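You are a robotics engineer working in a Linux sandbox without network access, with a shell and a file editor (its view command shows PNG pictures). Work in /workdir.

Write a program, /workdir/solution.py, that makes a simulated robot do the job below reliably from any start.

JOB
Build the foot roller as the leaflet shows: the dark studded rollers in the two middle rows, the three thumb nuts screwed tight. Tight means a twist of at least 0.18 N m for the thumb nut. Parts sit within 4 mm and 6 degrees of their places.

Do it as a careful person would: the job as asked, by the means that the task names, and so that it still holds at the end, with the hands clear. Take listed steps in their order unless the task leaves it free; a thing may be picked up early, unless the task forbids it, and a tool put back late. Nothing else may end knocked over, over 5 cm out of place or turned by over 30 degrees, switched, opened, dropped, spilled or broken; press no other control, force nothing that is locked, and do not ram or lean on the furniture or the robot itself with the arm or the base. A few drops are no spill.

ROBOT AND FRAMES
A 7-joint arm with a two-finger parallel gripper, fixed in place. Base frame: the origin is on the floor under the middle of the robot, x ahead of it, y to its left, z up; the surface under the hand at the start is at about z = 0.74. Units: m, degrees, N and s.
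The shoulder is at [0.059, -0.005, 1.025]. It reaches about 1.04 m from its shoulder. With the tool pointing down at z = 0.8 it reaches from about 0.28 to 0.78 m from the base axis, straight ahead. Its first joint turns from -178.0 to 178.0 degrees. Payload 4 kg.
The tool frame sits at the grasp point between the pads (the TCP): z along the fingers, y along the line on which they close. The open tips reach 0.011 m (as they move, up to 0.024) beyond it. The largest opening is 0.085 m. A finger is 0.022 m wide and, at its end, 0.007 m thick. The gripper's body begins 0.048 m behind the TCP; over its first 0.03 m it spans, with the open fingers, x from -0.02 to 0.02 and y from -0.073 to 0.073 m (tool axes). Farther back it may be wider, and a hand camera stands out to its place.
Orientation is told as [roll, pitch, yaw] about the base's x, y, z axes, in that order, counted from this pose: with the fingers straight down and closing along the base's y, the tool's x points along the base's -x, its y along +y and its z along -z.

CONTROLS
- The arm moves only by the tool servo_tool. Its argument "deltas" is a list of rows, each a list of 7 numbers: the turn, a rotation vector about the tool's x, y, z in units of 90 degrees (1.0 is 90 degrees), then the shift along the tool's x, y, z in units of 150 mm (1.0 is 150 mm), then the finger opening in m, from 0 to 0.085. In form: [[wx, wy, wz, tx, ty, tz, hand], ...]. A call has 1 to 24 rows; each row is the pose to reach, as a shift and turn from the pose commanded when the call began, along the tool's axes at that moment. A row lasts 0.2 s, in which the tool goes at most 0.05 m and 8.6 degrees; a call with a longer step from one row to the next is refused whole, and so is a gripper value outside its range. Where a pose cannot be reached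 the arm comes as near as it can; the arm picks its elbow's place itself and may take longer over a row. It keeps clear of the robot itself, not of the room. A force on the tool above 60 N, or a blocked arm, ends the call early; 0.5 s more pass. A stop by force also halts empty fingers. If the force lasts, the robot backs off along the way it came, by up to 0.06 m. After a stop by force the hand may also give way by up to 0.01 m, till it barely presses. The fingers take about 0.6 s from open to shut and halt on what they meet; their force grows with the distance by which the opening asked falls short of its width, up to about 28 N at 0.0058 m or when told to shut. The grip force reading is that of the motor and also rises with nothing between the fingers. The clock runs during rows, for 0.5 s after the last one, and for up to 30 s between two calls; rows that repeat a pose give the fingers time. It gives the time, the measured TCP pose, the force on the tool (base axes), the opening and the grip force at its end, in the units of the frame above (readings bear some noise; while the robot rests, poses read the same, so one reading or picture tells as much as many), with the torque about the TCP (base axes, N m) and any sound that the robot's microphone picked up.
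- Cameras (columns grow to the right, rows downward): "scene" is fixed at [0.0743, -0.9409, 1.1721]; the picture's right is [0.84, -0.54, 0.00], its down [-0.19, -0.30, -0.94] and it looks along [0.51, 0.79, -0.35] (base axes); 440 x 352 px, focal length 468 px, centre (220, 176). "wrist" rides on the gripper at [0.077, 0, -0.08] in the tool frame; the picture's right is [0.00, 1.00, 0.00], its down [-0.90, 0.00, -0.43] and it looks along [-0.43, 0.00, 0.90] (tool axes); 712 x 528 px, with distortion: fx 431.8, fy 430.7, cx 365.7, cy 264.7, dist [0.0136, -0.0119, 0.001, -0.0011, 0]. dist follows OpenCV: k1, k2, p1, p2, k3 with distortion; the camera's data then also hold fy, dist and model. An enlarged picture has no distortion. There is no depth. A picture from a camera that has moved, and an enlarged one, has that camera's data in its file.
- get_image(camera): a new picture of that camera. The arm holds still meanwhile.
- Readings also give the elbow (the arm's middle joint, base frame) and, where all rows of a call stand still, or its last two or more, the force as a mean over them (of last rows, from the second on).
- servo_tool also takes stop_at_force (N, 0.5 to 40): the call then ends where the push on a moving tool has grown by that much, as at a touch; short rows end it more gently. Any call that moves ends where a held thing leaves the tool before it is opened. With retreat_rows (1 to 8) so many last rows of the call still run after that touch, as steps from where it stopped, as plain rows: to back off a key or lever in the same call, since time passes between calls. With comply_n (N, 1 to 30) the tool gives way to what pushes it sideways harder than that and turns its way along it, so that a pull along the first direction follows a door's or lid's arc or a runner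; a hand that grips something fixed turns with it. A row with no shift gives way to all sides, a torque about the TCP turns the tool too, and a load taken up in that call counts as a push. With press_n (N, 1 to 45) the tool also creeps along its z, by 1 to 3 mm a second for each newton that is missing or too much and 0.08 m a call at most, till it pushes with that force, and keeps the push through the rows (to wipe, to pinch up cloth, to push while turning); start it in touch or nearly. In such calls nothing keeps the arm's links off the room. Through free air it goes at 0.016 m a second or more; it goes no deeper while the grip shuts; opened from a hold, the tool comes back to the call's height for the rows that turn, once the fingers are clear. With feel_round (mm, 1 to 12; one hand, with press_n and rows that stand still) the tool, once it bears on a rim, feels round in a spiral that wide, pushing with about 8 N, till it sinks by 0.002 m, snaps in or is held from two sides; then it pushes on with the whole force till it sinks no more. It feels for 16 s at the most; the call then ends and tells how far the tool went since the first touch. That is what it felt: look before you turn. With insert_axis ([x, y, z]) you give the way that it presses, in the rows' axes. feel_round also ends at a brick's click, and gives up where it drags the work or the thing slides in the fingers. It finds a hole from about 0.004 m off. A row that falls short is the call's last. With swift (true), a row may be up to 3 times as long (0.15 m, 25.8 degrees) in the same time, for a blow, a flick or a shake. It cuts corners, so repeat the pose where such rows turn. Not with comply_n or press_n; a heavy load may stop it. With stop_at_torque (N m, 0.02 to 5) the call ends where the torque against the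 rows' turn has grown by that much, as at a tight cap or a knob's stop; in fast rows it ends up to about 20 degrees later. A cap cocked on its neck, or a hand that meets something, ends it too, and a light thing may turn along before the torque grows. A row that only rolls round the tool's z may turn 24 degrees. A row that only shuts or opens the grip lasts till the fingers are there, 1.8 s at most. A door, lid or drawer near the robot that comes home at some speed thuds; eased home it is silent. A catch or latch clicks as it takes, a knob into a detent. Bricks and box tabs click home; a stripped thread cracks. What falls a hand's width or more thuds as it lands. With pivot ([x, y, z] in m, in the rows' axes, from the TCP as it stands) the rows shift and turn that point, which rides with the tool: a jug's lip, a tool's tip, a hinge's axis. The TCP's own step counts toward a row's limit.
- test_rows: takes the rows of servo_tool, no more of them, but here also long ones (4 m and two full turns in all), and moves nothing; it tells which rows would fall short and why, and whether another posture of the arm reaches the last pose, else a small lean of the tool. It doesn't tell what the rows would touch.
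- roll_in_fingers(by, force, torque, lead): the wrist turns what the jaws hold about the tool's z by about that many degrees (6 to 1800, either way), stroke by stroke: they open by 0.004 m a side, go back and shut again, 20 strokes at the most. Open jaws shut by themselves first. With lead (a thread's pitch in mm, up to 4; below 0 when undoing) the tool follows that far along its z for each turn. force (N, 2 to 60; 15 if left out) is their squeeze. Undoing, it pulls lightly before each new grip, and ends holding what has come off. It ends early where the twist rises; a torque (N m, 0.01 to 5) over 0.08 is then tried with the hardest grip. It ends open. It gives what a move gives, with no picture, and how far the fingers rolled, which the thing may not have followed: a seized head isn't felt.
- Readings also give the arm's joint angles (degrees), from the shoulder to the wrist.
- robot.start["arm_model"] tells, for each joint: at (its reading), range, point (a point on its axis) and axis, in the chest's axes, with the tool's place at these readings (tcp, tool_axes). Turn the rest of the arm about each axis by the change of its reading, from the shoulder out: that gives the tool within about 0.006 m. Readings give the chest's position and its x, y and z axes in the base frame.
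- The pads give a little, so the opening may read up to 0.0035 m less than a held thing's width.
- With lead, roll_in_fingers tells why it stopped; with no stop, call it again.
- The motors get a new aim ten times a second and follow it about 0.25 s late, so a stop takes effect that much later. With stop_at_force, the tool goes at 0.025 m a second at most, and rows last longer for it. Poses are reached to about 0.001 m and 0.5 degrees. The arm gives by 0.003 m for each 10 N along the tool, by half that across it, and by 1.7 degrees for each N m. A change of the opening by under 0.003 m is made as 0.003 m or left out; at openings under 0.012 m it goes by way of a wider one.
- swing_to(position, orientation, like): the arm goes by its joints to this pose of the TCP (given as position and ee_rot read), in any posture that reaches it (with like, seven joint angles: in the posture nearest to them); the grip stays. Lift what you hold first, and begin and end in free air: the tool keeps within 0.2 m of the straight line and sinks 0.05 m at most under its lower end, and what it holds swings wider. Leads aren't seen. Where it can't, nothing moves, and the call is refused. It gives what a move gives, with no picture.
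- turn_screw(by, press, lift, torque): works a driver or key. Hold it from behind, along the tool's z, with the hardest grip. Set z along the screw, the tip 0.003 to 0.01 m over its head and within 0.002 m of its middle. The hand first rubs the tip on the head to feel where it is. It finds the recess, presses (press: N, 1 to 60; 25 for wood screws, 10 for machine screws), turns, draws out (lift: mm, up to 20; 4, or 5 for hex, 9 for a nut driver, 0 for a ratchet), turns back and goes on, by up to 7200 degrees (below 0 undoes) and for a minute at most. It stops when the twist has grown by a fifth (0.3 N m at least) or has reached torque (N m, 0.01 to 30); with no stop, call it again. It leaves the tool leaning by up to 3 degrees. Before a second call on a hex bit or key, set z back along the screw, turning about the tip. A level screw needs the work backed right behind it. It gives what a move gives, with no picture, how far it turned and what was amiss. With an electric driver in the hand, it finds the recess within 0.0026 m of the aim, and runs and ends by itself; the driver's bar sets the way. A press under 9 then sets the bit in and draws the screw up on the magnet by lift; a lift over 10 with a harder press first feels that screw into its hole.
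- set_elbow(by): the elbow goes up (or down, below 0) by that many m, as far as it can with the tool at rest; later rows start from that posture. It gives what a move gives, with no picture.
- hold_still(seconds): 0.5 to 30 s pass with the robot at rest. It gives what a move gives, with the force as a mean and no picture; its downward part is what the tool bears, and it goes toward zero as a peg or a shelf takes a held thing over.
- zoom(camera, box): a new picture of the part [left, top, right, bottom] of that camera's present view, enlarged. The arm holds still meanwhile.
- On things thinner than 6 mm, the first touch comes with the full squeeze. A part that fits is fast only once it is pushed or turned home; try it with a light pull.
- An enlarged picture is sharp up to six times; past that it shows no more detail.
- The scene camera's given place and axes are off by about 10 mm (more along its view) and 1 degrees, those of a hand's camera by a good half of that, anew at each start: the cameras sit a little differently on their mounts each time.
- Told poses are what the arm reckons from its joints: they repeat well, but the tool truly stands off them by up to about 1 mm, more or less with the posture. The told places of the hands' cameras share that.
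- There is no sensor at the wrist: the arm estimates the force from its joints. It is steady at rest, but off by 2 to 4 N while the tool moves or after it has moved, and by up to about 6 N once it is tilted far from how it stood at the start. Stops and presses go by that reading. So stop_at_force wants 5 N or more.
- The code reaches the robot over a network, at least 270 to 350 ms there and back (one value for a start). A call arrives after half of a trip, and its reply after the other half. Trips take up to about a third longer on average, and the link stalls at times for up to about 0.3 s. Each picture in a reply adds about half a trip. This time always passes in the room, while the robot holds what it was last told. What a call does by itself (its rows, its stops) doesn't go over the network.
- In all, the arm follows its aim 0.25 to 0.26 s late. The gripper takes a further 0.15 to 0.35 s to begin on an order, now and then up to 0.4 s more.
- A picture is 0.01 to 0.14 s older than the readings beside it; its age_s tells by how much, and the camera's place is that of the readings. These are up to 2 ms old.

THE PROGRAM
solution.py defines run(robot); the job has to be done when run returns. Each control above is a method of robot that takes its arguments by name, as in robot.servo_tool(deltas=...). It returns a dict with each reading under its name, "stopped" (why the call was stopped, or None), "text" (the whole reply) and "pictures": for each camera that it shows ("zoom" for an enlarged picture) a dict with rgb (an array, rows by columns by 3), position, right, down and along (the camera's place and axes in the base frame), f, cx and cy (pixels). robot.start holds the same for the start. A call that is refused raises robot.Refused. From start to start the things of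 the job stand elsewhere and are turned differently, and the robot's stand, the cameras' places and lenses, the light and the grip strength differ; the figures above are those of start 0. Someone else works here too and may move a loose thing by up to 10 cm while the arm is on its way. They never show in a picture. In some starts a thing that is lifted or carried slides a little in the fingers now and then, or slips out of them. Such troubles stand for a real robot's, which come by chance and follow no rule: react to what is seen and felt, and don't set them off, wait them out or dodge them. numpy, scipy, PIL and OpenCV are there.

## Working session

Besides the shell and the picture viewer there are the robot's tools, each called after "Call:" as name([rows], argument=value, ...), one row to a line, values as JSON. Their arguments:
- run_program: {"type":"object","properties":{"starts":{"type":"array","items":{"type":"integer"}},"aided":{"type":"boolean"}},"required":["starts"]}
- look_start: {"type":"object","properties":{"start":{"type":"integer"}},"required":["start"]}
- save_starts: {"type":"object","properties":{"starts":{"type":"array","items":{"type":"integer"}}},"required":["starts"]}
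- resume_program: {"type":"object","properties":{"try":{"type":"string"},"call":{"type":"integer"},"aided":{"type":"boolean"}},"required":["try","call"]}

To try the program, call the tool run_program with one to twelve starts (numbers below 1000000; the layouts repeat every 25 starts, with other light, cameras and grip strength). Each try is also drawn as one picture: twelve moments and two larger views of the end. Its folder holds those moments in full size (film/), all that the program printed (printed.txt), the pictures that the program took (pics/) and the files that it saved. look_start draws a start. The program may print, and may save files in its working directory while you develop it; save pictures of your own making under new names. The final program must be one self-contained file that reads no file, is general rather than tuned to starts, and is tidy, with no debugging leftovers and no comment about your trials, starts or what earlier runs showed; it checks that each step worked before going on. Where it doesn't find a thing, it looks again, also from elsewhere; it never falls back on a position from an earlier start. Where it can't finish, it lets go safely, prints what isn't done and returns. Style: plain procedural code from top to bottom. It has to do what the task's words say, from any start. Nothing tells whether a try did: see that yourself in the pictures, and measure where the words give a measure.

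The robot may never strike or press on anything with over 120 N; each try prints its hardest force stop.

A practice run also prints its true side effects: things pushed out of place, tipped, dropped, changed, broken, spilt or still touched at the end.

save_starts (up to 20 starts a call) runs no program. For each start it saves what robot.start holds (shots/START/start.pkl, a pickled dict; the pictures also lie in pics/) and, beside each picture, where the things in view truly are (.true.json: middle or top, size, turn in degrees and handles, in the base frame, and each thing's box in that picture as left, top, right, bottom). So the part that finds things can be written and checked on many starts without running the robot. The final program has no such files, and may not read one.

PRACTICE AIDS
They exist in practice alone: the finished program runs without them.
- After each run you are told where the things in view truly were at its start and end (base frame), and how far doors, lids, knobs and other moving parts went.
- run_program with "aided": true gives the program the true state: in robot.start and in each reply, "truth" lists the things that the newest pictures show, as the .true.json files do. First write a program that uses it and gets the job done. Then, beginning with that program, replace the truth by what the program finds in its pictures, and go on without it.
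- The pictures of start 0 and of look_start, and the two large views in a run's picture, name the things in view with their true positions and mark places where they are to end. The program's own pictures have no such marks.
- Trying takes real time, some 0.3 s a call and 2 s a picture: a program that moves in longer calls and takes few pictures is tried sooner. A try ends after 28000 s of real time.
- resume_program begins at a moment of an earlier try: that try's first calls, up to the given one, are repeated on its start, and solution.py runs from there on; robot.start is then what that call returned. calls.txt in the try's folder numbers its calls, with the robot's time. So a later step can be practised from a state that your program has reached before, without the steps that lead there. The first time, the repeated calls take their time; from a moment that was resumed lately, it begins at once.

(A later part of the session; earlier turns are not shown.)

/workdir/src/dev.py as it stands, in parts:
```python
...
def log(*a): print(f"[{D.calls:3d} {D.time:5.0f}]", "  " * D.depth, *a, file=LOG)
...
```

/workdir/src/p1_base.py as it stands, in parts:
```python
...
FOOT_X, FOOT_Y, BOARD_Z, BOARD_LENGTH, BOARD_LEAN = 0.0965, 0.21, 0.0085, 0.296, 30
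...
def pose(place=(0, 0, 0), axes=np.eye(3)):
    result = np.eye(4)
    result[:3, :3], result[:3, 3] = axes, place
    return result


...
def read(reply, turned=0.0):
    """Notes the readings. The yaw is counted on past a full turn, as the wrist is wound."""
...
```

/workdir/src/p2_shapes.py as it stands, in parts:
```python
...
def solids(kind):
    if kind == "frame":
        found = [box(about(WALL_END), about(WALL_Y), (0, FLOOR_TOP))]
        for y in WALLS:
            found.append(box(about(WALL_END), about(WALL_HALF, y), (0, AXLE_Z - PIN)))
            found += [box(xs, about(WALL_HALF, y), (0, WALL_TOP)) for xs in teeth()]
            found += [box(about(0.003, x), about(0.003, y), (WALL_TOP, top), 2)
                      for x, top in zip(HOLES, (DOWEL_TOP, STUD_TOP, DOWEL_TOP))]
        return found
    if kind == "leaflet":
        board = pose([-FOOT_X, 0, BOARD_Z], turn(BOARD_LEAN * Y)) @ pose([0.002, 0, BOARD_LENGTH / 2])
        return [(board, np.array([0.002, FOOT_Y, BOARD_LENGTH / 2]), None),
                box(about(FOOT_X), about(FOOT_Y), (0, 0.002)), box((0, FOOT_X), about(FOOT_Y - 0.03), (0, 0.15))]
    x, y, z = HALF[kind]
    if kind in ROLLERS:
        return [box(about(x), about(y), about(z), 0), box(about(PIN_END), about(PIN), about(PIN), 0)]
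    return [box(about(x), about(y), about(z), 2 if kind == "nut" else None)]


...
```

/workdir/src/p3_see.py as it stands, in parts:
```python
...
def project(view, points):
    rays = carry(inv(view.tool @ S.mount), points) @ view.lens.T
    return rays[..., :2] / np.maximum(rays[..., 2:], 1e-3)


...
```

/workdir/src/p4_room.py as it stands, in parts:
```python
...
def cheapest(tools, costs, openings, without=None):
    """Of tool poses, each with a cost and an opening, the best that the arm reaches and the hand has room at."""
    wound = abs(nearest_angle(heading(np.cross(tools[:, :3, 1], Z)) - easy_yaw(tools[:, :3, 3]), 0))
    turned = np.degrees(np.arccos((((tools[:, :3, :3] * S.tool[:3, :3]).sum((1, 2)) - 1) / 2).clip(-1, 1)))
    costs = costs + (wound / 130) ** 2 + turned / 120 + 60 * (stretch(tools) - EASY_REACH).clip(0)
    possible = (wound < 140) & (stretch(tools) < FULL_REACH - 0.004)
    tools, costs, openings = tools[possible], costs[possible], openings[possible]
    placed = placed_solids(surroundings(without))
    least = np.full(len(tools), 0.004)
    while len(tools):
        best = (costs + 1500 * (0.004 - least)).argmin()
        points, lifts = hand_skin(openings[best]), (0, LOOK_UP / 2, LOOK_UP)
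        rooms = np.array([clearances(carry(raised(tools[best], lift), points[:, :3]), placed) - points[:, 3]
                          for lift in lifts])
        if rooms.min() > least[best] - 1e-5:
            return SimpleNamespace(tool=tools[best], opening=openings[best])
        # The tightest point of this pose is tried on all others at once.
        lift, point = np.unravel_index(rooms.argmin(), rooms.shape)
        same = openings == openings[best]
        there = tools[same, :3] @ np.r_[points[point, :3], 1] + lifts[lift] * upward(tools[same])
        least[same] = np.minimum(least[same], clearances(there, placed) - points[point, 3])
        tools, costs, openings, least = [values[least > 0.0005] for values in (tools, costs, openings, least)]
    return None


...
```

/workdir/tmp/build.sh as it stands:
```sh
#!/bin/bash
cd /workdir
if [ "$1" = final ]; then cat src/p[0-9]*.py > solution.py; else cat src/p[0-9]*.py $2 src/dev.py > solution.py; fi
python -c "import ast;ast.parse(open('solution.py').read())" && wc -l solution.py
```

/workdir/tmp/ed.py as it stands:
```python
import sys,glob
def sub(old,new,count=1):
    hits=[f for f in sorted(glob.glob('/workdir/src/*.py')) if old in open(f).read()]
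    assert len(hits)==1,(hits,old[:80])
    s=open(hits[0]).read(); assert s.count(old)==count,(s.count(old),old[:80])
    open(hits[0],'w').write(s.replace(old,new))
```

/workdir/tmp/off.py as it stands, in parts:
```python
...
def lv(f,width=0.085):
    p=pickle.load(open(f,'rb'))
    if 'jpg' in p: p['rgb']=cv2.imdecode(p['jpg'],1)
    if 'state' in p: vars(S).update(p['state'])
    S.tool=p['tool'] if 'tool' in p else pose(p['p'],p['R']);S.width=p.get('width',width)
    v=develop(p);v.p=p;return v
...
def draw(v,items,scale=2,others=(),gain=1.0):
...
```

```bash
cd /workdir && python - <<'E'
exec(open('/workdir/tmp/ed.py').read())
sub("pose([0.002, 0, BOARD_LENGTH / 2])","pose([0.005, 0, BOARD_LENGTH / 2])")
sub("np.array([0.002, FOOT_Y, BOARD_LENGTH / 2])","np.array([0.005, FOOT_Y, BOARD_LENGTH / 2])")
sub("values[least > 0.0005]","values[least > -0.001]")
sub("(costs + 1500 * (0.004 - least)).argmin()","(costs + 1500 * (0.004 - least) + 10000 * (0.001 - least).clip(0)).argmin()")
E
python tmp/t5.py 11 13 15 20 21 23 2>&1 | cut -c1-330; tmp/build.sh
```

```text
11 14 1 nut(0.90,-0.36) y-165 l62 r4.5 t-4.0 s0.724 o0.04|y-167 r8.5
13 14 2 nut(0.87,-0.46) y-177 l62 r-0.0 t3.2 s0.723 o0.06|y-177 r14.7
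15 14 2 nut(0.83,-0.54) y147 l52 r4.5 t-4.0 s0.690 o0.04|y147 r6.8; nut(0.83,-0.39) y-159 l58 r2.9 t-4.0 s0.715 o0.04|y-159 r8.5
20 14 2 nut(0.70,-0.35) y177 l8 r3.5 t1.0 s0.690 o0.04|y178 r13.1; nut(0.77,-0.40) y159 l24 r3.5 t1.0 s0.690 o0.06|y160 r11.5
21 14 1 nut(0.86,-0.57) y144 l58 r4.5 t-4.0 s0.718 o0.04|y145 r5.7
23 14 1 nut(0.88,-0.36) y-168 l58 r4.4 t-4.0 s0.702 o0.04|y-168 r9.1
1230 solution.py
```

Call:
run_program(starts=[13,11,15,20,23,3], aided=true)

```text
start 13: the program ran to its end; ended at 1623 s after 634 calls; force stops 0; side effects: none; picture: runs/014_start13/film.png
truly, at the start (base frame, m): foot roller frame middle [0.64, -0.2, 0.774], turned -90.0 degrees; ribbed roller middle [0.552, 0.154, 0.762], turned -90.0 degrees; ribbed roller middle [0.614, 0.026, 0.762], turned -90.0 degrees; studded roller middle [0.552, 0.026, 0.762], turned -90.0 degrees; studded roller middle [0.676, 0.154, 0.762], turned -90.0 degrees; studded roller middle [0.676, 0.026, 0.762], turned -90.0 degrees; studded roller middle [0.738, 0.026, 0.762], turned -90.0 degrees; ribbed roller middle [0.614, 0.154, 0.762], turned -90.0 degrees; ribbed roller middle [0.738, 0.154, 0.762], turned -90.0 degrees; cover rail middle [0.645, -0.4, 0.762], turned -90.0 degrees; cover rail middle [0.645, -0.452, 0.762], turned -90.0 degrees; cover rail middle [0.645, -0.504, 0.762], turned -90.0 degrees; thumb nut middle [0.438, -0.481, 0.748], turned 141.0 degrees; thumb nut middle [0.398, -0.239, 0.748], turned 57.0 degrees; thumb nut middle [0.872, -0.46, 0.748], turned -154.0 degrees
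truly, at the end (base frame, m): foot roller frame middle [0.641, -0.201, 0.774], turned -89.0 degrees; ribbed roller middle [0.564, -0.26, 0.773], turned -90.0 degrees; ribbed roller middle [0.562, -0.142, 0.773], turned -90.0 degrees; studded roller middle [0.614, -0.142, 0.773], turned -89.0 degrees; studded roller middle [0.668, -0.26, 0.773], turned -90.0 degrees; studded roller middle [0.667, -0.142, 0.773], turned -89.0 degrees; studded roller middle [0.616, -0.261, 0.773], turned -90.0 degrees; ribbed roller middle [0.72, -0.259, 0.773], turned -89.0 degrees; ribbed roller middle [0.719, -0.142, 0.773], turned -89.0 degrees; cover rail middle [0.64, -0.083, 0.789], turned -89.0 degrees; cover rail middle [0.641, -0.201, 0.789], turned -89.0 degrees; cover rail middle [0.642, -0.319, 0.789], turned -89.0 degrees; thumb nut middle [0.641, -0.201, 0.807], turned 119.0 degrees; thumb nut middle [0.64, -0.082, 0.807], turned 36.0 degrees; thumb nut middle [0.642, -0.319, 0.807], turned -169.0 degrees; roller tray middle [0.645, 0.09, 0.748], turned -90.0 degrees
The foot roller is built.
notes: insert@545 build_in@545 | pics 66 calls 634 cpu 77

start 11: the program ran to its end; ended at 1487 s after 570 calls; force stops 0; side effects: none; picture: runs/014_start11/film.png
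truly, at the start (base frame, m): foot roller frame middle [0.634, -0.105, 0.774], turned -92.0 degrees; ribbed roller middle [0.552, 0.254, 0.762], turned -90.0 degrees; ribbed roller middle [0.614, 0.126, 0.762], turned -90.0 degrees; studded roller middle [0.552, 0.126, 0.762], turned -90.0 degrees; studded roller middle [0.676, 0.254, 0.762], turned -90.0 degrees; studded roller middle [0.676, 0.126, 0.762], turned -90.0 degrees; studded roller middle [0.738, 0.126, 0.762], turned -90.0 degrees; ribbed roller middle [0.614, 0.254, 0.762], turned -90.0 degrees; ribbed roller middle [0.738, 0.254, 0.762], turned -90.0 degrees; cover rail middle [0.645, -0.3, 0.762], turned -90.0 degrees; cover rail middle [0.645, -0.352, 0.762], turned -90.0 degrees; cover rail middle [0.645, -0.404, 0.762], turned -90.0 degrees; thumb nut middle [0.445, -0.289, 0.748], turned 92.0 degrees; thumb nut middle [0.65, -0.6, 0.748], turned 14.0 degrees; thumb nut middle [0.902, -0.362, 0.748], turned 95.0 degrees
truly, at the end (base frame, m): foot roller frame middle [0.634, -0.105, 0.774], turned -92.0 degrees; ribbed roller middle [0.554, -0.161, 0.773], turned -92.0 degrees; ribbed roller middle [0.558, -0.043, 0.773], turned -92.0 degrees; studded roller middle [0.61, -0.045, 0.773], turned -93.0 degrees; studded roller middle [0.658, -0.165, 0.773], turned -92.0 degrees; studded roller middle [0.661, -0.047, 0.773], turned -92.0 degrees; studded roller middle [0.605, -0.163, 0.773], turned -92.0 degrees; ribbed roller middle [0.71, -0.167, 0.773], turned -92.0 degrees; ribbed roller middle [0.714, -0.049, 0.773], turned -92.0 degrees; cover rail middle [0.638, 0.014, 0.789], turned -92.0 degrees; cover rail middle [0.634, -0.105, 0.789], turned -92.0 degrees; cover rail middle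 [0.63, -0.223, 0.789], turned -92.0 degrees; thumb nut middle [0.638, 0.014, 0.807], turned 74.0 degrees; thumb nut middle [0.629, -0.223, 0.807], turned -7.0 degrees; thumb nut middle [0.634, -0.105, 0.807], turned 45.0 degrees; foot roller leaflet middle [0.877, -0.1, 0.873], turned -90.0 degrees
The foot roller is built.
notes:  | pics 57 calls 570 cpu 72

start 15: the program ran to its end; ended at 1666 s after 669 calls; force stops 0; side effects: none; picture: runs/014_start15/film.png
truly, at the start (base frame, m): foot roller frame middle [0.64, -0.15, 0.774], turned -90.0 degrees; ribbed roller middle [0.552, 0.204, 0.762], turned -90.0 degrees; ribbed roller middle [0.614, 0.076, 0.762], turned -90.0 degrees; studded roller middle [0.552, 0.076, 0.762], turned -90.0 degrees; studded roller middle [0.676, 0.204, 0.762], turned -90.0 degrees; studded roller middle [0.676, 0.076, 0.762], turned -90.0 degrees; studded roller middle [0.738, 0.076, 0.762], turned -90.0 degrees; ribbed roller middle [0.614, 0.204, 0.762], turned -90.0 degrees; ribbed roller middle [0.738, 0.204, 0.762], turned -90.0 degrees; cover rail middle [0.645, -0.35, 0.762], turned -90.0 degrees; cover rail middle [0.645, -0.402, 0.762], turned -90.0 degrees; cover rail middle [0.645, -0.454, 0.762], turned -90.0 degrees; thumb nut middle [0.394, -0.259, 0.748], turned 44.0 degrees; thumb nut middle [0.833, -0.537, 0.748], turned -177.0 degrees; thumb nut middle [0.832, -0.39, 0.748], turned -89.0 degrees
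truly, at the end (base frame, m): foot roller frame middle [0.64, -0.15, 0.774], turned -90.0 degrees; ribbed roller middle [0.562, -0.209, 0.773], turned -90.0 degrees; ribbed roller middle [0.562, -0.09, 0.773], turned -90.0 degrees; studded roller middle [0.614, -0.209, 0.773], turned -90.0 degrees; studded roller middle [0.666, -0.21, 0.773], turned -90.0 degrees; studded roller middle [0.615, -0.091, 0.773], turned -90.0 degrees; studded roller middle [0.666, -0.091, 0.773], turned -90.0 degrees; ribbed roller middle [0.719, -0.21, 0.773], turned -90.0 degrees; ribbed roller middle [0.719, -0.091, 0.773], turned -90.0 degrees; cover rail middle [0.641, -0.032, 0.789], turned -90.0 degrees; cover rail middle [0.64, -0.15, 0.789], turned -90.0 degrees; cover rail middle [0.64, -0.269, 0.789], turned -90.0 degrees; thumb nut middle [0.64, -0.031, 0.807], turned 21.0 degrees; thumb nut middle [0.64, -0.268, 0.807], turned 163.0 degrees; thumb nut middle [0.64, -0.15, 0.807], turned -112.0 degrees; foot roller leaflet middle [0.879, -0.149, 0.873], turned -90.0 degrees
The foot roller is built.
notes: travel@240 insert@240 build_in@240 | pics 69 calls 669 cpu 92

start 20: the program ran to its end; ended at 2079 s after 874 calls; force stops 3, the hardest at 60 N; side effects: none; picture: runs/014_start20/film.png
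truly, at the start (base frame, m): foot roller frame middle [0.643, -0.013, 0.774], turned -92.0 degrees; ribbed roller middle [0.562, 0.352, 0.762], turned -90.0 degrees; ribbed roller middle [0.624, 0.224, 0.762], turned -90.0 degrees; studded roller middle [0.562, 0.224, 0.762], turned -90.0 degrees; studded roller middle [0.687, 0.352, 0.762], turned -90.0 degrees; studded roller middle [0.686, 0.224, 0.762], turned -90.0 degrees; studded roller middle [0.748, 0.224, 0.762], turned -90.0 degrees; ribbed roller middle [0.624, 0.352, 0.762], turned -90.0 degrees; ribbed roller middle [0.749, 0.352, 0.762], turned -90.0 degrees; cover rail middle [0.655, -0.202, 0.762], turned -90.0 degrees; cover rail middle [0.655, -0.254, 0.762], turned -90.0 degrees; cover rail middle [0.655, -0.306, 0.762], turned -90.0 degrees; thumb nut middle [0.486, -0.053, 0.748], turned 97.0 degrees; thumb nut middle [0.697, -0.351, 0.754], turned -33.0 degrees; thumb nut middle [0.771, -0.401, 0.754], turned -81.0 degrees
truly, at the end (base frame, m): foot roller frame middle [0.424, -0.035, 0.774], turned -84.0 degrees; ribbed roller middle [0.352, -0.1, 0.773], turned -84.0 degrees; ribbed roller middle [0.34, 0.018, 0.773], turned -84.0 degrees; studded roller middle [0.391, 0.023, 0.773], turned -84.0 degrees; studded roller middle [0.455, -0.092, 0.773], turned -84.0 degrees; studded roller middle [0.445, 0.026, 0.773], turned -84.0 degrees; studded roller middle [0.404, -0.096, 0.773], turned -85.0 degrees; ribbed roller middle [0.507, -0.085, 0.773], turned -84.0 degrees; ribbed roller middle [0.495, 0.033, 0.773], turned -84.0 degrees; cover rail middle [0.412, 0.083, 0.789], turned -84.0 degrees; cover rail middle [0.424, -0.034, 0.789], turned -84.0 degrees; cover rail middle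 [0.435, -0.152, 0.789], turned -84.0 degrees; thumb nut middle [0.412, 0.083, 0.807], turned 84.0 degrees; thumb nut middle [0.424, -0.035, 0.807], turned -50.0 degrees; thumb nut middle [0.771, -0.401, 0.754], turned -81.0 degrees; cover rail tray middle [0.655, -0.292, 0.748], turned -90.0 degrees
Not done: nut, nut
notes: pick@178 build_in@178 pick@355 build_in@355 tighten@621 build_in@621 insert@664 build_in@664 travel@666 insert@723 build_in@723 travel@726 travel@728 see_again@768 pick@768 build_in@768 travel@801 pick@801 build_in@801 travel@834 pick@834 build_in@834 see_again@869 pick@869 build_in@869 | pics 116 calls 874 cpu 118

start 23: the program ran to its end; ended at 674 s after 287 calls; force stops 0; side effects: none; picture: runs/014_start23/film.png
truly, at the start (base frame, m): foot roller frame middle [0.64, -0.1, 0.774], turned -90.0 degrees; ribbed roller middle [0.552, 0.254, 0.762], turned -90.0 degrees; ribbed roller middle [0.614, 0.126, 0.762], turned -90.0 degrees; studded roller middle [0.552, 0.126, 0.762], turned -90.0 degrees; studded roller middle [0.676, 0.254, 0.762], turned -90.0 degrees; studded roller middle [0.676, 0.126, 0.762], turned -90.0 degrees; studded roller middle [0.738, 0.126, 0.762], turned -90.0 degrees; ribbed roller middle [0.614, 0.254, 0.762], turned -90.0 degrees; ribbed roller middle [0.738, 0.254, 0.762], turned -90.0 degrees; cover rail middle [0.49, -0.302, 0.75], turned 2.0 degrees; cover rail middle [0.645, -0.352, 0.762], turned -90.0 degrees; cover rail middle [0.645, -0.404, 0.762], turned -90.0 degrees; thumb nut middle [0.462, -0.509, 0.748], turned 126.0 degrees; thumb nut middle [0.725, -0.565, 0.748], turned 112.0 degrees; thumb nut middle [0.881, -0.364, 0.748], turned 68.0 degrees
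truly, at the end (base frame, m): foot roller frame middle [0.64, -0.1, 0.774], turned -90.0 degrees; ribbed roller middle [0.552, 0.254, 0.762], turned -90.0 degrees; ribbed roller middle [0.614, 0.126, 0.762], turned -90.0 degrees; studded roller middle [0.657, -0.053, 0.807], turned -97.0 degrees; studded roller middle [0.676, 0.254, 0.762], turned -90.0 degrees; studded roller middle [0.614, -0.042, 0.773], turned -90.0 degrees; studded roller middle [0.67, -0.033, 0.783], turned -100.0 degrees; ribbed roller middle [0.614, 0.254, 0.762], turned -90.0 degrees; ribbed roller middle [0.738, 0.254, 0.762], turned -90.0 degrees; cover rail middle [0.49, -0.302, 0.75], turned 2.0 degrees; cover rail middle [0.645, -0.352, 0.762], turned -90.0 degrees; cover rail middle [0.645, -0.404, 0.762], turned -90.0 degrees; thumb nut middle [0.462, -0.509, 0.748], turned 126.0 degrees; thumb nut middle [0.725, -0.565, 0.748], turned 112.0 degrees; thumb nut middle [0.881, -0.364, 0.748], turned 68.0 degrees; foot roller leaflet middle [0.877, -0.1, 0.873], turned -90.0 degrees
Not done: studded, studded, studded, ribbed, ribbed, ribbed, ribbed, rail, rail, rail, nut, nut, nut
notes: travel@84 insert@84 build_in@84 plan_grasp@115 pick@115 build_in@115 plan_seating@166 insert@166 build_in@166 plan_seating@166 plan_seating@166 plan_seating@166 plan_seating@166 plan_seating@166 plan_seating@166 plan_seating@166 plan_seating@166 plan_seating@166 plan_seating@166 plan_seating@166 plan_seating@166 plan_seating@166 plan_seating@166 plan_seating@166 plan_seating@166 plan_seating@166 plan_seating@166 plan_seating@166 plan_seating@166 plan_seating@166 plan_seating@166 plan_seating@166 plan_seating@166 plan_seating@166 plan_seating@166 plan_seating@166 plan_seating@166 plan_seating@166 plan_seating@166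 plan_seating@166 plan_seating@166 plan_seating@166 plan_seating@166 plan_grasp@198 pick@198 build_in@198 see_again@229 pick@229 build_in@229 plan_grasp@259 pick@259 build_in@259 plan_grasp@285 pick@285 build_in@285 | pics 62 calls 287 cpu 156

start 3: the program ran to its end; ended at 1658 s after 650 calls; force stops 0; side effects: none; picture: runs/014_start3/film.png
truly, at the start (base frame, m): foot roller frame middle [0.64, -0.1, 0.774], turned -90.0 degrees; ribbed roller middle [0.552, 0.254, 0.762], turned -90.0 degrees; ribbed roller middle [0.614, 0.126, 0.762], turned -90.0 degrees; studded roller middle [0.552, 0.126, 0.762], turned -90.0 degrees; studded roller middle [0.676, 0.254, 0.762], turned -90.0 degrees; studded roller middle [0.676, 0.126, 0.762], turned -90.0 degrees; studded roller middle [0.738, 0.126, 0.762], turned -90.0 degrees; ribbed roller middle [0.614, 0.254, 0.762], turned -90.0 degrees; ribbed roller middle [0.738, 0.254, 0.762], turned -90.0 degrees; cover rail middle [0.47, -0.211, 0.75], turned 7.0 degrees; cover rail middle [0.645, -0.352, 0.762], turned -90.0 degrees; cover rail middle [0.645, -0.404, 0.762], turned -90.0 degrees; thumb nut middle [0.596, -0.575, 0.748], turned -126.0 degrees; thumb nut middle [0.844, -0.365, 0.748], turned 141.0 degrees; thumb nut middle [0.9, -0.438, 0.748], turned 174.0 degrees; roller tray middle [0.645, 0.19, 0.748], turned -90.0 degrees
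truly, at the end (base frame, m): foot roller frame middle [0.64, -0.099, 0.774], turned -90.0 degrees; ribbed roller middle [0.562, -0.159, 0.773], turned -90.0 degrees; ribbed roller middle [0.562, -0.04, 0.773], turned -90.0 degrees; studded roller middle [0.615, -0.04, 0.773], turned -90.0 degrees; studded roller middle [0.666, -0.16, 0.773], turned -90.0 degrees; studded roller middle [0.666, -0.041, 0.773], turned -90.0 degrees; studded roller middle [0.615, -0.159, 0.773], turned -90.0 degrees; ribbed roller middle [0.719, -0.159, 0.773], turned -90.0 degrees; ribbed roller middle [0.719, -0.04, 0.773], turned -90.0 degrees; cover rail middle [0.64, 0.019, 0.789], turned -90.0 degrees; cover rail middle [0.641, -0.1, 0.789], turned -90.0 degrees; cover rail middle [0.64, -0.218, 0.789], turned -90.0 degrees; thumb nut middle [0.64, -0.218, 0.807], turned -148.0 degrees; thumb nut middle [0.64, 0.019, 0.807], turned 120.0 degrees; thumb nut middle [0.64, -0.099, 0.807], turned 146.0 degrees; foot roller leaflet middle [0.878, -0.1, 0.873], turned -90.0 degrees
The foot roller is built.
notes: pick@490 build_in@490 | pics 67 calls 650 cpu 78
```

```bash
cd /workdir; cat > tmp/lg.sh <<'E'
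#!/bin/bash
# lg.sh run from to
awk -v a=$2 -v b=$3 '{n=substr($0,2,index($0,"]")-2); split(n,x," "); if (x[1]+0>=a && x[1]+0<=b) print}' /workdir/runs/$1/log.txt | sed 's/  */ /g' | cut -c1-${4:-170}
E
chmod +x tmp/lg.sh; echo 20; tmp/lg.sh 014_start20 165 178;  tmp/lg.sh 014_start20 340 355; tmp/lg.sh 014_start20 570 730; echo 23; tmp/lg.sh 014_start23 68 166 | uniq | head -20
```

```text
20
[167 311] see_again True v24 [624.5 224.2 762.8] err [0.5 0.2 0.8] (tilt 0) tool [624.4 223.1 810.2] y-90 l0 j[ 11. 55. -22. 67. 20. 61. 56.] 
[178 329] STOP servo_tool in row 6: the held thing left the tool; th [0.6246, 0.2246, 0.8113] [-0.8, 1.2, -1.4] 0.0
[178 329] pick False w 0.0 [624.6 224.6 811.3] y-90 l0 
[178 329] build_in False 
[344 624] see_again True v44 [ 654.9 -202.3 762.5] err [-0.1 -0.3 0.5] (tilt 0) tool [ 649.6 -202.4 814.5] y180 l20 j[-26. 45. -4. 89. -9. 28. 30.] 
[355 642] STOP servo_tool in row 6: the held thing left the tool; th [0.6509, -0.2025, 0.8144] [0.2, -0.7, -1.4] 0.0
[355 642] pick False w 0.0 [ 650.9 -202.5 814.4] y180 l20 
[355 642] build_in False 
[570 1218] press [-3.2, -0.3, 5.9] [0.6415, -0.0122, 0.84]
[571 1219] insert True [641.6 -12.2 840. ] y178 l8 j[-1. 43. 0. 84. 0. 46. -1.] off [ 0.1 -0.5 0.8] 
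[576 1226] see_frame True v67 [ 0.3 -0.3 0.2 0. -0. 0. ] m 0.45/0.45 err [ 0.9 -0.6 0.6] (tilt 0) 
[586 1290] roll: None 720.0 [0.6429, -0.0124, 0.8333] [-0.16, 0.01, 0.0] 0.0392 
[591 1355] roll: None 720.0 [0.6425, -0.0123, 0.8303] [-0.04, 0.22, -0.06] 0.0392 
[596 1419] roll: None 720.0 [0.6432, -0.0124, 0.8288] [-0.01, 0.06, -0.07] 0.0392 
[601 1501] roll: None 261.0 [0.6432, -0.0119, 0.8282] [0.03, -0.17, -0.11] 0.0396 
[606 1568] roll: None 270.0 [0.6416, -0.011, 0.8302] [-0.15, -0.01, -0.25] 0.0387 
[611 1591] roll: the grip shut on nothing 0.0 [0.6414, -0.0105, 0.8332] [-0.02, -0.05, -0.28] 0.0 'tion: [0.0001, -0.0001, 1.0248]\nchest axes: [[1.0, 0.0, 0.0], [0.0, 1.
[616 1598] roll: the jaws are shut, and hold nothing 0.0 [0.6421, -0.0117, 0.8288] [-0.17, -0.15, -0.15] 0.0 '01, -0.0001, 1.0248]\nchest axes: [[1.0, 0.0, 0.0], [0.0, 1.
[621 1606] roll: the jaws are shut, and hold nothing 0.0 [0.6416, -0.0125, 0.8296] [-0.06, -0.04, -0.05] 0.0 '01, -0.0001, 1.0248]\nchest axes: [[1.0, 0.0, 0.0], [0.0, 1.
[621 1606] tighten False 
[621 1606] build_in False 
[651 1660] survey True nut[ 769.8 -401.2 754.8]0.81 nut[661.2 -26.3 809.5]0.69 
[651 1660] --- nut [ 0. 0. 67.5]
[656 1670] see_again True v75 [662.3 -26.5 809.4] err [ 1.3 -0.5 2.4] (tilt 0) tool [661.3 -26.6 859.9] y-180 l1 j[ 0. 48. 7. 68. -6. 64. 7.] 
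[664 1683] see_held True v76 slid [-0.3 -0.3 -5.6 -0.1 0.7 0. ] m 0.13/0.67 err [ 1.5 -0. 1.7] (tilt 2) 
[664 1683] see_frame False v76 [-0. -0. 0. -0. 0. -0.] m 0.09/0.14 err [ 2.9 1.4 -23.4] (tilt 2) 
[664 1683] insert False [643.7 -12.8 858.4] y-179 l0 j[ 2. 46. 6. 72. -6. 62. 6.] off [-0.2 -0.6 19. ] 
[664 1683] build_in False 
[666 1688] STOP servo_tool in row 3: the held thing left the tool; th [0.5794, -0.0089, 0.8782] [-1.2, 0.2, -0.6] 0.0
[666 1688] travel False [419.8 0.2 804.2] y180 l1 at [579.4 -8.9 878.2] y-179 l1 
[669 1696] STOP servo_tool in row 12: the force on the tool changed b [0.4191, -0.0492, 0.7641] [-1.2, 0.2, 1.4] 0.0
[701 1754] survey True nut[617.6 104.2 809.4]0.76 nut[621.3 -15.3 818.2]0.73 
[701 1754] --- nut [ 0. 0. 67.5]
[706 1764] see_again True v84 [623.7 -15.1 808.9] err [ 0.7 -0.1 1.9] (tilt 0) tool [620.4 -15.9 868.3] y-174 l2 j[ 0. 42. 5. 79. -5. 57. 12.] 
[709 1767] see_again True v85 [623.7 -15. 808.5] err [0.7 0. 1.5] (tilt 0) tool [623.6 -14.5 859.1] y-174 l1 j[ 2. 44. 6. 76. -4. 60. 10.] 
[723 1788] see_held True v86 slid [ 0.4 -0.2 -4.8 -0.1 -0.5 -0. ] m 0.08/0.69 err [1. 0.2 1.2] (tilt 1) 
[723 1788] see_frame False v86 [-0. -0. 0. -0. 0. -0.] m 0.06/0.16 err [ 1.9 0.4 -23.4] (tilt 1) 
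[723 1788] insert False [643. -12.4 857.4] y-173 l0 j[ 2. 46. 5. 72. -4. 62. 11.] off [-0.7 -0.5 18.5] 
[723 1788] build_in False 
[726 1796] STOP servo_tool in row 3: the force on the tool passed its [0.4209, -0.0008, 0.8346] [0.2, 0.6, -13.7] 0.026
[726 1796] travel False [420.2 0.2 803.7] y-174 l0 at [420.9 -0.8 834.6] y-174 l1 
[728 1798] STOP servo_tool in row 3: the held thing left the tool; th [0.4216, -0.0499, 0.8736] [0.8, 0.3, 0.8] 0.0
[728 1798] travel False [420.2 -49.8 803.7] y-174 l0 at [421.6 -49.9 873.6] y-174 l0 
23
[ 70 155] see_frame True v14 [ 0.2 -0.2 -0.1 -0. -0. -0.1] m 0.73/0.73 err [ 0. -0.5 0.5] (tilt 0) 
[ 70 155] sits_right True [ 0.1 -0.1 0.8 -1. 1. -0.1] m 0.45 err [0. 1.1 0. ] (tilt 0) 
[ 70 155] --- studded [26. 59.5 33. ]
[ 75 163] see_again True v15 [738. 126.1 762.5] err [-0. 0.1 0.5] (tilt 0) tool [738.4 127. 809.3] y-90 l0 j[ 5. 68. -21. 37. 20. 77. 72.] 
[ 84 181] STOP servo_tool in row 8: the held thing left the tool; th [0.6655, -0.0422, 0.8738] [-0.6, 0.1, 1.0] 0.0
[ 84 181] travel False [666. -41.2 819. ] y-90 l0 at [665.5 -42.2 873.8] y-90 l0 
[ 84 181] insert False [665.5 -42.2 873.8] y-90 l0 j[-15. 51. -24. 63. 20. 70. 82.] off [-0.9 0.6 82.8] 
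[ 84 181] build_in False 
[115 239] survey True rai[ 490.1 -302.9 750.4]0.84 rai[ 644.9 -404.2 762.4]0.83 rai[ 644.9 -352.7 762.4]0.82 nut[ 881. -363.2 748.4]0.66 nut[ 725.1 -565.8 748.7]0.64 rib[
[115 239] --- studded [26. 59.5 33. ]
[115 239] plan_grasp None None 
[115 239] pick False w 0.0849 [ 560.5 -99.7 1049.6] y180 l32 
[115 239] build_in False 
[141 307] survey True rai[ 489.9 -302.1 750.3]0.84 rai[ 645.1 -352.3 762.3]0.83 rai[ 645. -405. 762.2]0.82 nut[ 462.2 -509.1 748.7]0.67 nut[ 881.3 -363.3 748.4]0.66 nut[ 
[141 307] --- studded [26. 59.5 33. ]
[146 336] see_again True v30 [551.7 126.4 762.6] err [-0.3 0.4 0.6] (tilt 0) tool [550.9 125.9 810.5] y-90 l0 j[ 5. 43. -15. 91. 13. 47. 65.] 
[158 357] see_held True v31 slid [ -0.8 -0.1 1.8 -0. -18.3 0. ] m 0.05/0.55 err [-0.6 0.1 1.4] (tilt 18) 
[158 357] see_frame True v31 [-0.1 0. -0. 0. -0. 0. ] m 0.65/0.65 err [-0.1 -0.4 0.5] (tilt 0) 
[163 366] see_held True v32 slid [ 4.8 0. 5.8 0. -18.4 -0. ] m 0.02/0.29 err [1.1 5.9 4.2] (tilt 17) 
[163 366] see_frame True v32 [ 0.4 -0. -0.1 -0.1 0. 0.1] m 0.65/0.65 err [ 0.3 -0.5 0.4] (tilt 0) 
```

```bash
cd /workdir && echo 13; tmp/lg.sh 014_start13 520 602; echo 15; tmp/lg.sh 014_start15 225 290; echo 3; tmp/lg.sh 014_start3 470 545; grep -h SOUND runs/014*/log.txt | head
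```

```text
13
[522 1246] see_again True v54 [ 871.8 -459.5 749.1] err [-0.2 0.5 1.1] (tilt 0) tool [ 856.2 -471.2 802.5] y-177 l62 j[-50. 89. -42. 24. -21. 35. 80.] 
[538 1273] see_held True v55 slid [ 2.6 0.1 0.8 0. 0.4 -0. ] m -0.01/0.56 err [-1.5 -0.3 1.9] (tilt 1) 
[538 1273] see_frame True v55 [-1.1 0.5 -0.1 -0.1 -0.2 -0. ] m 0.54/0.54 err [0.1 1. 0.3] (tilt 0) 
[543 1282] STOP servo_tool in row 8: the force on the tool changed by [0.6199, -0.3189, 0.8403] [-1.3, -3.2, 0.0] 0.0228
[544 1284] press [0.4, -2.5, -1.4] [0.6189, -0.3203, 0.8421]
[544 1284] STOP servo_tool in row 3: the held thing left the tool; th [0.6189, -0.3203, 0.8421] [0.4, -2.5, -1.4] 0.0
[545 1286] insert False [ 618.9 -320.4 843. ] y-177 l65 j[-89. 81. -68. 107. -12. -12. 95.] off [-1.5 -1.5 6.7] 
[545 1286] build_in False 
[576 1344] survey True nut[ 644.9 -316.3 810.1]0.68 
[576 1344] --- nut [ 0. -119. 67.5]
[581 1354] see_again True v63 [ 645.3 -318.4 814.3] err [1.3 0.6 1.3] (tilt 0) tool [ 645.5 -317.2 860. ] y171 l1 j[-25. 59. 11. 44. -10. 78. 24.] 
[595 1374] see_held True v64 slid [-0. 0. -0.3 -0. -0.3 -0. ] m 0.66/0.68 err [ 1.2 -0.4 1.1] (tilt 1) 
[595 1374] see_frame True v64 [ 1.2 -0.7 0.1 0. 0.1 0.6] m 0.55/0.55 err [0.3 1.3 0.4] (tilt 0) 
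[600 1384] STOP servo_tool in row 10: the force on the tool changed b [0.6436, -0.3192, 0.8339] [0.7, -0.7, 1.8] 0.0252
[601 1385] press [-0.8, 0.2, 6.0] [0.6436, -0.3192, 0.8339]
[602 1386] insert True [ 643.6 -319.2 833.9] y172 l0 j[-25. 60. 11. 46. -10. 74. 25.] off [ 0.1 -0.4 0.6] 
15
[227 402] see_again True v30 [551.8 204.6 762.5] err [-0.2 0.6 0.5] (tilt 0) tool [551.9 204.2 809.1] y-90 l0 j[ 12. 46. -18. 85. 16. 51. 55.] 
[240 423] STOP servo_tool in row 4: the held thing left the tool; th [0.554, 0.102, 0.8741] [0.7, 0.5, -0.4] 0.0
[240 423] travel False [ 562.3 -210.6 819. ] y-90 l0 at [554. 102. 874.1] y-90 l0 
[240 423] insert False [554. 102. 874.1] y-90 l0 j[ -1. 38. -20. 89. 15. 56. 67.] off [312.8 7.8 82.7] 
[240 423] build_in False 
[271 481] survey True rai[ 644.9 -401.8 762.4]0.84 rai[ 645. -454. 762.5]0.84 rai[ 645.4 -350.3 762.4]0.83 nut[ 395. -258.8 748.7]0.73 nut[ 832.4 -389. 748.4]0.69 nut[ 83
[271 481] --- ribbed [-78. -59.5 33. ]
[276 501] see_again True v38 [528.1 166.5 763.7] err [0.1 0.5 0.7] (tilt 125) tool [528.2 166.3 810.8] y-89 l0 j[ 10. 42. -15. 94. 14. 46. 59.] 
3
[471 988] see_frame True v51 [-0.4 0.1 0. 0. 0.1 -0. ] m 0.53/0.53 err [-0.2 -0.7 1.3] (tilt 0) 
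[471 988] sits_right True [ 0.3 0.1 1.1 -0.5 0. -0. ] m 0.67 err [-0.3 0.2 1.4] (tilt 0) 
[471 988] --- nut [ 0. 0. 67.5]
[479 1003] see_again True v52 [ 899.2 -436.5 748.8] err [-0.8 1.5 0.8] (tilt 0) tool [ 891. -431.5 798.3] y153 l54 j[-28. 76. -1. 42. 1. 8. -0.] 
[490 1020] STOP servo_tool in row 6: the held thing left the tool; th [0.8894, -0.4318, 0.7981] [-0.1, 1.3, 0.8] 0.0
[490 1020] pick False w 0.0 [ 889.4 -431.8 798.1] y153 l54 
[490 1020] build_in False 
[522 1084] survey True nut[ 595.5 -574.8 748.7]0.68 nut[ 901.6 -433.1 748.4]0.63 
[522 1084] --- nut [ 0. 0. 67.5]
[527 1095] see_again True v60 [ 900.8 -433.2 748.8] err [-1.2 1.8 0.8] (tilt 0) tool [ 892. -429.3 798.1] y156 l54 j[-28. 76. 1. 42. -29. 9. 30.] 
[543 1121] see_held True v61 slid [ 0.1 0.2 0.1 -0. -0.1 -0. ] m 0.62/0.62 err [-1.1 1.2 0.3] (tilt 0) 
[543 1121] see_frame True v61 [-0.9 1.5 -0.3 -0.2 0.1 -0. ] m 0.50/0.53 err [-1.1 0.7 1. ] (tilt 0) 
```

```bash
cd /workdir && grep -h "roll:" runs/014_start20/log.txt | head -5 | cut -c1-150; cat > solution.py <<'E'
import numpy as np
def show(r,tag):
    print(tag, r["stopped"], r.get("fingers rolled"), r.get("strokes"), r["time_s"], r["position"], r["ee_rot"], r["torque"], r["gripper_width"], r["gripper_force"], r["joint angles"][-1])
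def nut(robot):
    r=robot.get_image(camera="wrist")
    print("   nut",[(t["yaw"],t["centre"][2]) for t in r["truth"] if "nut" in t["name"] and abs(t["centre"][1]+.013)<.02])
def run(robot):
    show(robot.start,"start"); nut(robot)
    for tq in (0.12,0.18,0.21,0.24,0.27):
        r=robot.roll_in_fingers(by=60,force=15,torque=tq,lead=1.0); show(r,tq); nut(robot)
    print(r["text"][:600])
E
```

```text
[524   973]      roll: None 720.0 [0.6465, 0.1059, 0.8327] [-0.2, -0.02, -0.09] 0.0405 
[529  1036]      roll: None 720.0 [0.6468, 0.1064, 0.8306] [-0.17, 0.01, -0.02] 0.0405 
[534  1101]      roll: None 720.0 [0.6469, 0.1058, 0.8284] [0.15, -0.02, -0.17] 0.0392 
[539  1169]      roll: the twist at the wrist rose to the torque asked for 166.0 [0.6468, 0.1062, 0.8291] [-0.11, 0.1, -0.18] 0.0392 
[586  1290]      roll: None 720.0 [0.6429, -0.0124, 0.8333] [-0.16, 0.01, 0.0] 0.0392 
```

Call:
resume_program(try="014_start20", call=600, aided=true)

```text
start 20: the program ran to its end; ended at 1512 s after 11 calls; force stops 0; side effects: none; picture: runs/015_start20/film.png
truly, at the start (base frame, m): foot roller frame middle [0.643, -0.013, 0.774], turned -92.0 degrees; ribbed roller middle [0.562, 0.352, 0.762], turned -90.0 degrees; ribbed roller middle [0.624, 0.224, 0.762], turned -90.0 degrees; studded roller middle [0.562, 0.224, 0.762], turned -90.0 degrees; studded roller middle [0.687, 0.352, 0.762], turned -90.0 degrees; studded roller middle [0.686, 0.224, 0.762], turned -90.0 degrees; studded roller middle [0.748, 0.224, 0.762], turned -90.0 degrees; ribbed roller middle [0.624, 0.352, 0.762], turned -90.0 degrees; ribbed roller middle [0.749, 0.352, 0.762], turned -90.0 degrees; cover rail middle [0.655, -0.202, 0.762], turned -90.0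 degrees; cover rail middle [0.655, -0.254, 0.762], turned -90.0 degrees; cover rail middle [0.655, -0.306, 0.762], turned -90.0 degrees; thumb nut middle [0.486, -0.053, 0.748], turned 97.0 degrees; thumb nut middle [0.697, -0.351, 0.754], turned -33.0 degrees; thumb nut middle [0.771, -0.401, 0.754], turned -81.0 degrees
truly, at the end (base frame, m): foot roller frame middle [0.643, -0.012, 0.774], turned -92.0 degrees; ribbed roller middle [0.563, -0.069, 0.773], turned -92.0 degrees; ribbed roller middle [0.568, 0.049, 0.773], turned -92.0 degrees; studded roller middle [0.619, 0.048, 0.773], turned -92.0 degrees; studded roller middle [0.668, -0.072, 0.773], turned -92.0 degrees; studded roller middle [0.672, 0.046, 0.773], turned -92.0 degrees; studded roller middle [0.616, -0.07, 0.773], turned -92.0 degrees; ribbed roller middle [0.72, -0.073, 0.773], turned -91.0 degrees; ribbed roller middle [0.723, 0.044, 0.773], turned -92.0 degrees; cover rail middle [0.647, 0.106, 0.789], turned -92.0 degrees; cover rail middle [0.644, -0.012, 0.789], turned -92.0 degrees; cover rail middle [0.64, -0.13, 0.789], turned -92.0 degrees; thumb nut middle [0.647, 0.106, 0.807], turned 77.0 degrees; thumb nut middle [0.643, -0.012, 0.807], turned -53.0 degrees; thumb nut middle [0.771, -0.401, 0.754], turned -81.0 degrees; foot roller leaflet middle [0.888, -0.002, 0.873], turned -90.0 degrees
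start None None None 1423.9 [0.6434, -0.0122, 0.8283] [0.2, 0.4, -1.7] [-0.13, -0.09, -0.22] 0.0392 0.1 -155.9
   nut [(-31.0, 0.807)]
0.12 the twist at the wrist rose to the torque asked for 2.0 2 1444.0 [0.6434, -0.0121, 0.8289] [-0.1, 0.1, 37.7] [0.12, -0.08, -0.19] 0.0396 0.1 -121.4
   nut [(-38.0, 0.807)]
0.18 the twist at the wrist rose to the torque asked for 1.0 2 1456.7 [0.6434, -0.0122, 0.8289] [-0.1, 0.1, 31.0] [-0.11, 0.04, -0.18] 0.0387 0.2 -127.3
   nut [(-44.0, 0.807)]
0.21 the twist at the wrist rose to the torque asked for 2.0 2 1470.3 [0.6433, -0.0123, 0.8289] [-0.1, 0.1, 22.7] [-0.07, -0.18, 0.01] 0.0387 0.0 -134.6
   nut [(-52.0, 0.807)]
0.24 the twist at the wrist rose to the torque asked for 2.0 2 1489.0 [0.6437, -0.0122, 0.8289] [-0.1, 0.1, 17.9] [-0.29, -0.1, -0.01] 0.0387 0.1 -138.8
   nut [(-52.0, 0.807)]
0.27 the twist at the wrist rose to the torque asked for 36.0 2 1511.0 [0.6444, -0.0119, 0.8297] [0.0, 0.0, 18.9] [-0.26, -0.07, -0.19] 0.0387 0.0 -138.1
   nut [(-53.0, 0.807)]
time_s: 1511.0
position: [0.6444, -0.0119, 0.8297]
ee_rot: [0.0, 0.0, 18.9]
force: [-0.6, 0.7, -1.9]
mean force: [-0.54, 0.81, -1.8]
torque: [-0.26, -0.07, -0.19]
gripper_width: 0.0387
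gripper_force: 0.0
joint angles: [17.3, 52.4, 37.4, 73.7, -32.2, 64.4, -138.1]
elbow: [0.3831, 0.0929, 1.278]
chest position: [0.0001, -0.0001, 1.0248]
chest axes: [[1.0, 0.0, 0.0], [0.0, 1.0, 0.0], [0.0, 0.0, 1.0]]
fingers rolled: 36.0
strokes: 2
stopped: the twist at the wrist rose to the torque asked for
```

```bash
cd /workdir && cat > tmp/t8.py <<'E'
exec(open('/workdir/tmp/off.py').read())
ims=[]
for r,i,name in (('012_start8',56,'nut'),('012_start8',65,'nut'),('012_start8',66,'nut'),('014_start23',31,'studded')):
    v=lv(f'runs/{r}/v{i:03d}.pkl')
    t=min([t for t in v.p['truth'] if name in t['name']],key=lambda t:norm(np.array(t['centre'])-v.tool[:3,3]));print(t)
    k=3 if name=='nut' else 1
    c=(project(v,np.array(t['centre']))*k).astype(int)
    im=draw(v,[],scale=k,gain=1.1)
    ims+= [cv2.copyMakeBorder(im,400,400,400,400,0)[c[1]+200:c[1]+600,c[0]+200:c[0]+600]]
cv2.imwrite('tmp/a.png',np.hstack(ims))
E
python tmp/t8.py
```

```text
{'name': 'thumb nut', 'centre': [0.64, -0.01, 0.784], 'size': [0.026, 0.026, 0.017], 'yaw': 161.0, 'tilt': 114, 'foot_top_z': [0.765, 0.804]}
{'name': 'thumb nut', 'centre': [0.64, -0.015, 0.786], 'size': [0.026, 0.026, 0.017], 'yaw': 153.0, 'tilt': 141, 'foot_top_z': [0.768, 0.804]}
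{'name': 'thumb nut', 'centre': [0.64, -0.015, 0.786], 'size': [0.026, 0.026, 0.017], 'yaw': 153.0, 'tilt': 141, 'foot_top_z': [0.768, 0.804]}
{'name': 'studded roller', 'centre': [0.667, -0.044, 0.809], 'size': [0.11, 0.031, 0.031], 'yaw': -90.0, 'tilt': 18, 'foot_top_z': [0.777, 0.842]}
```

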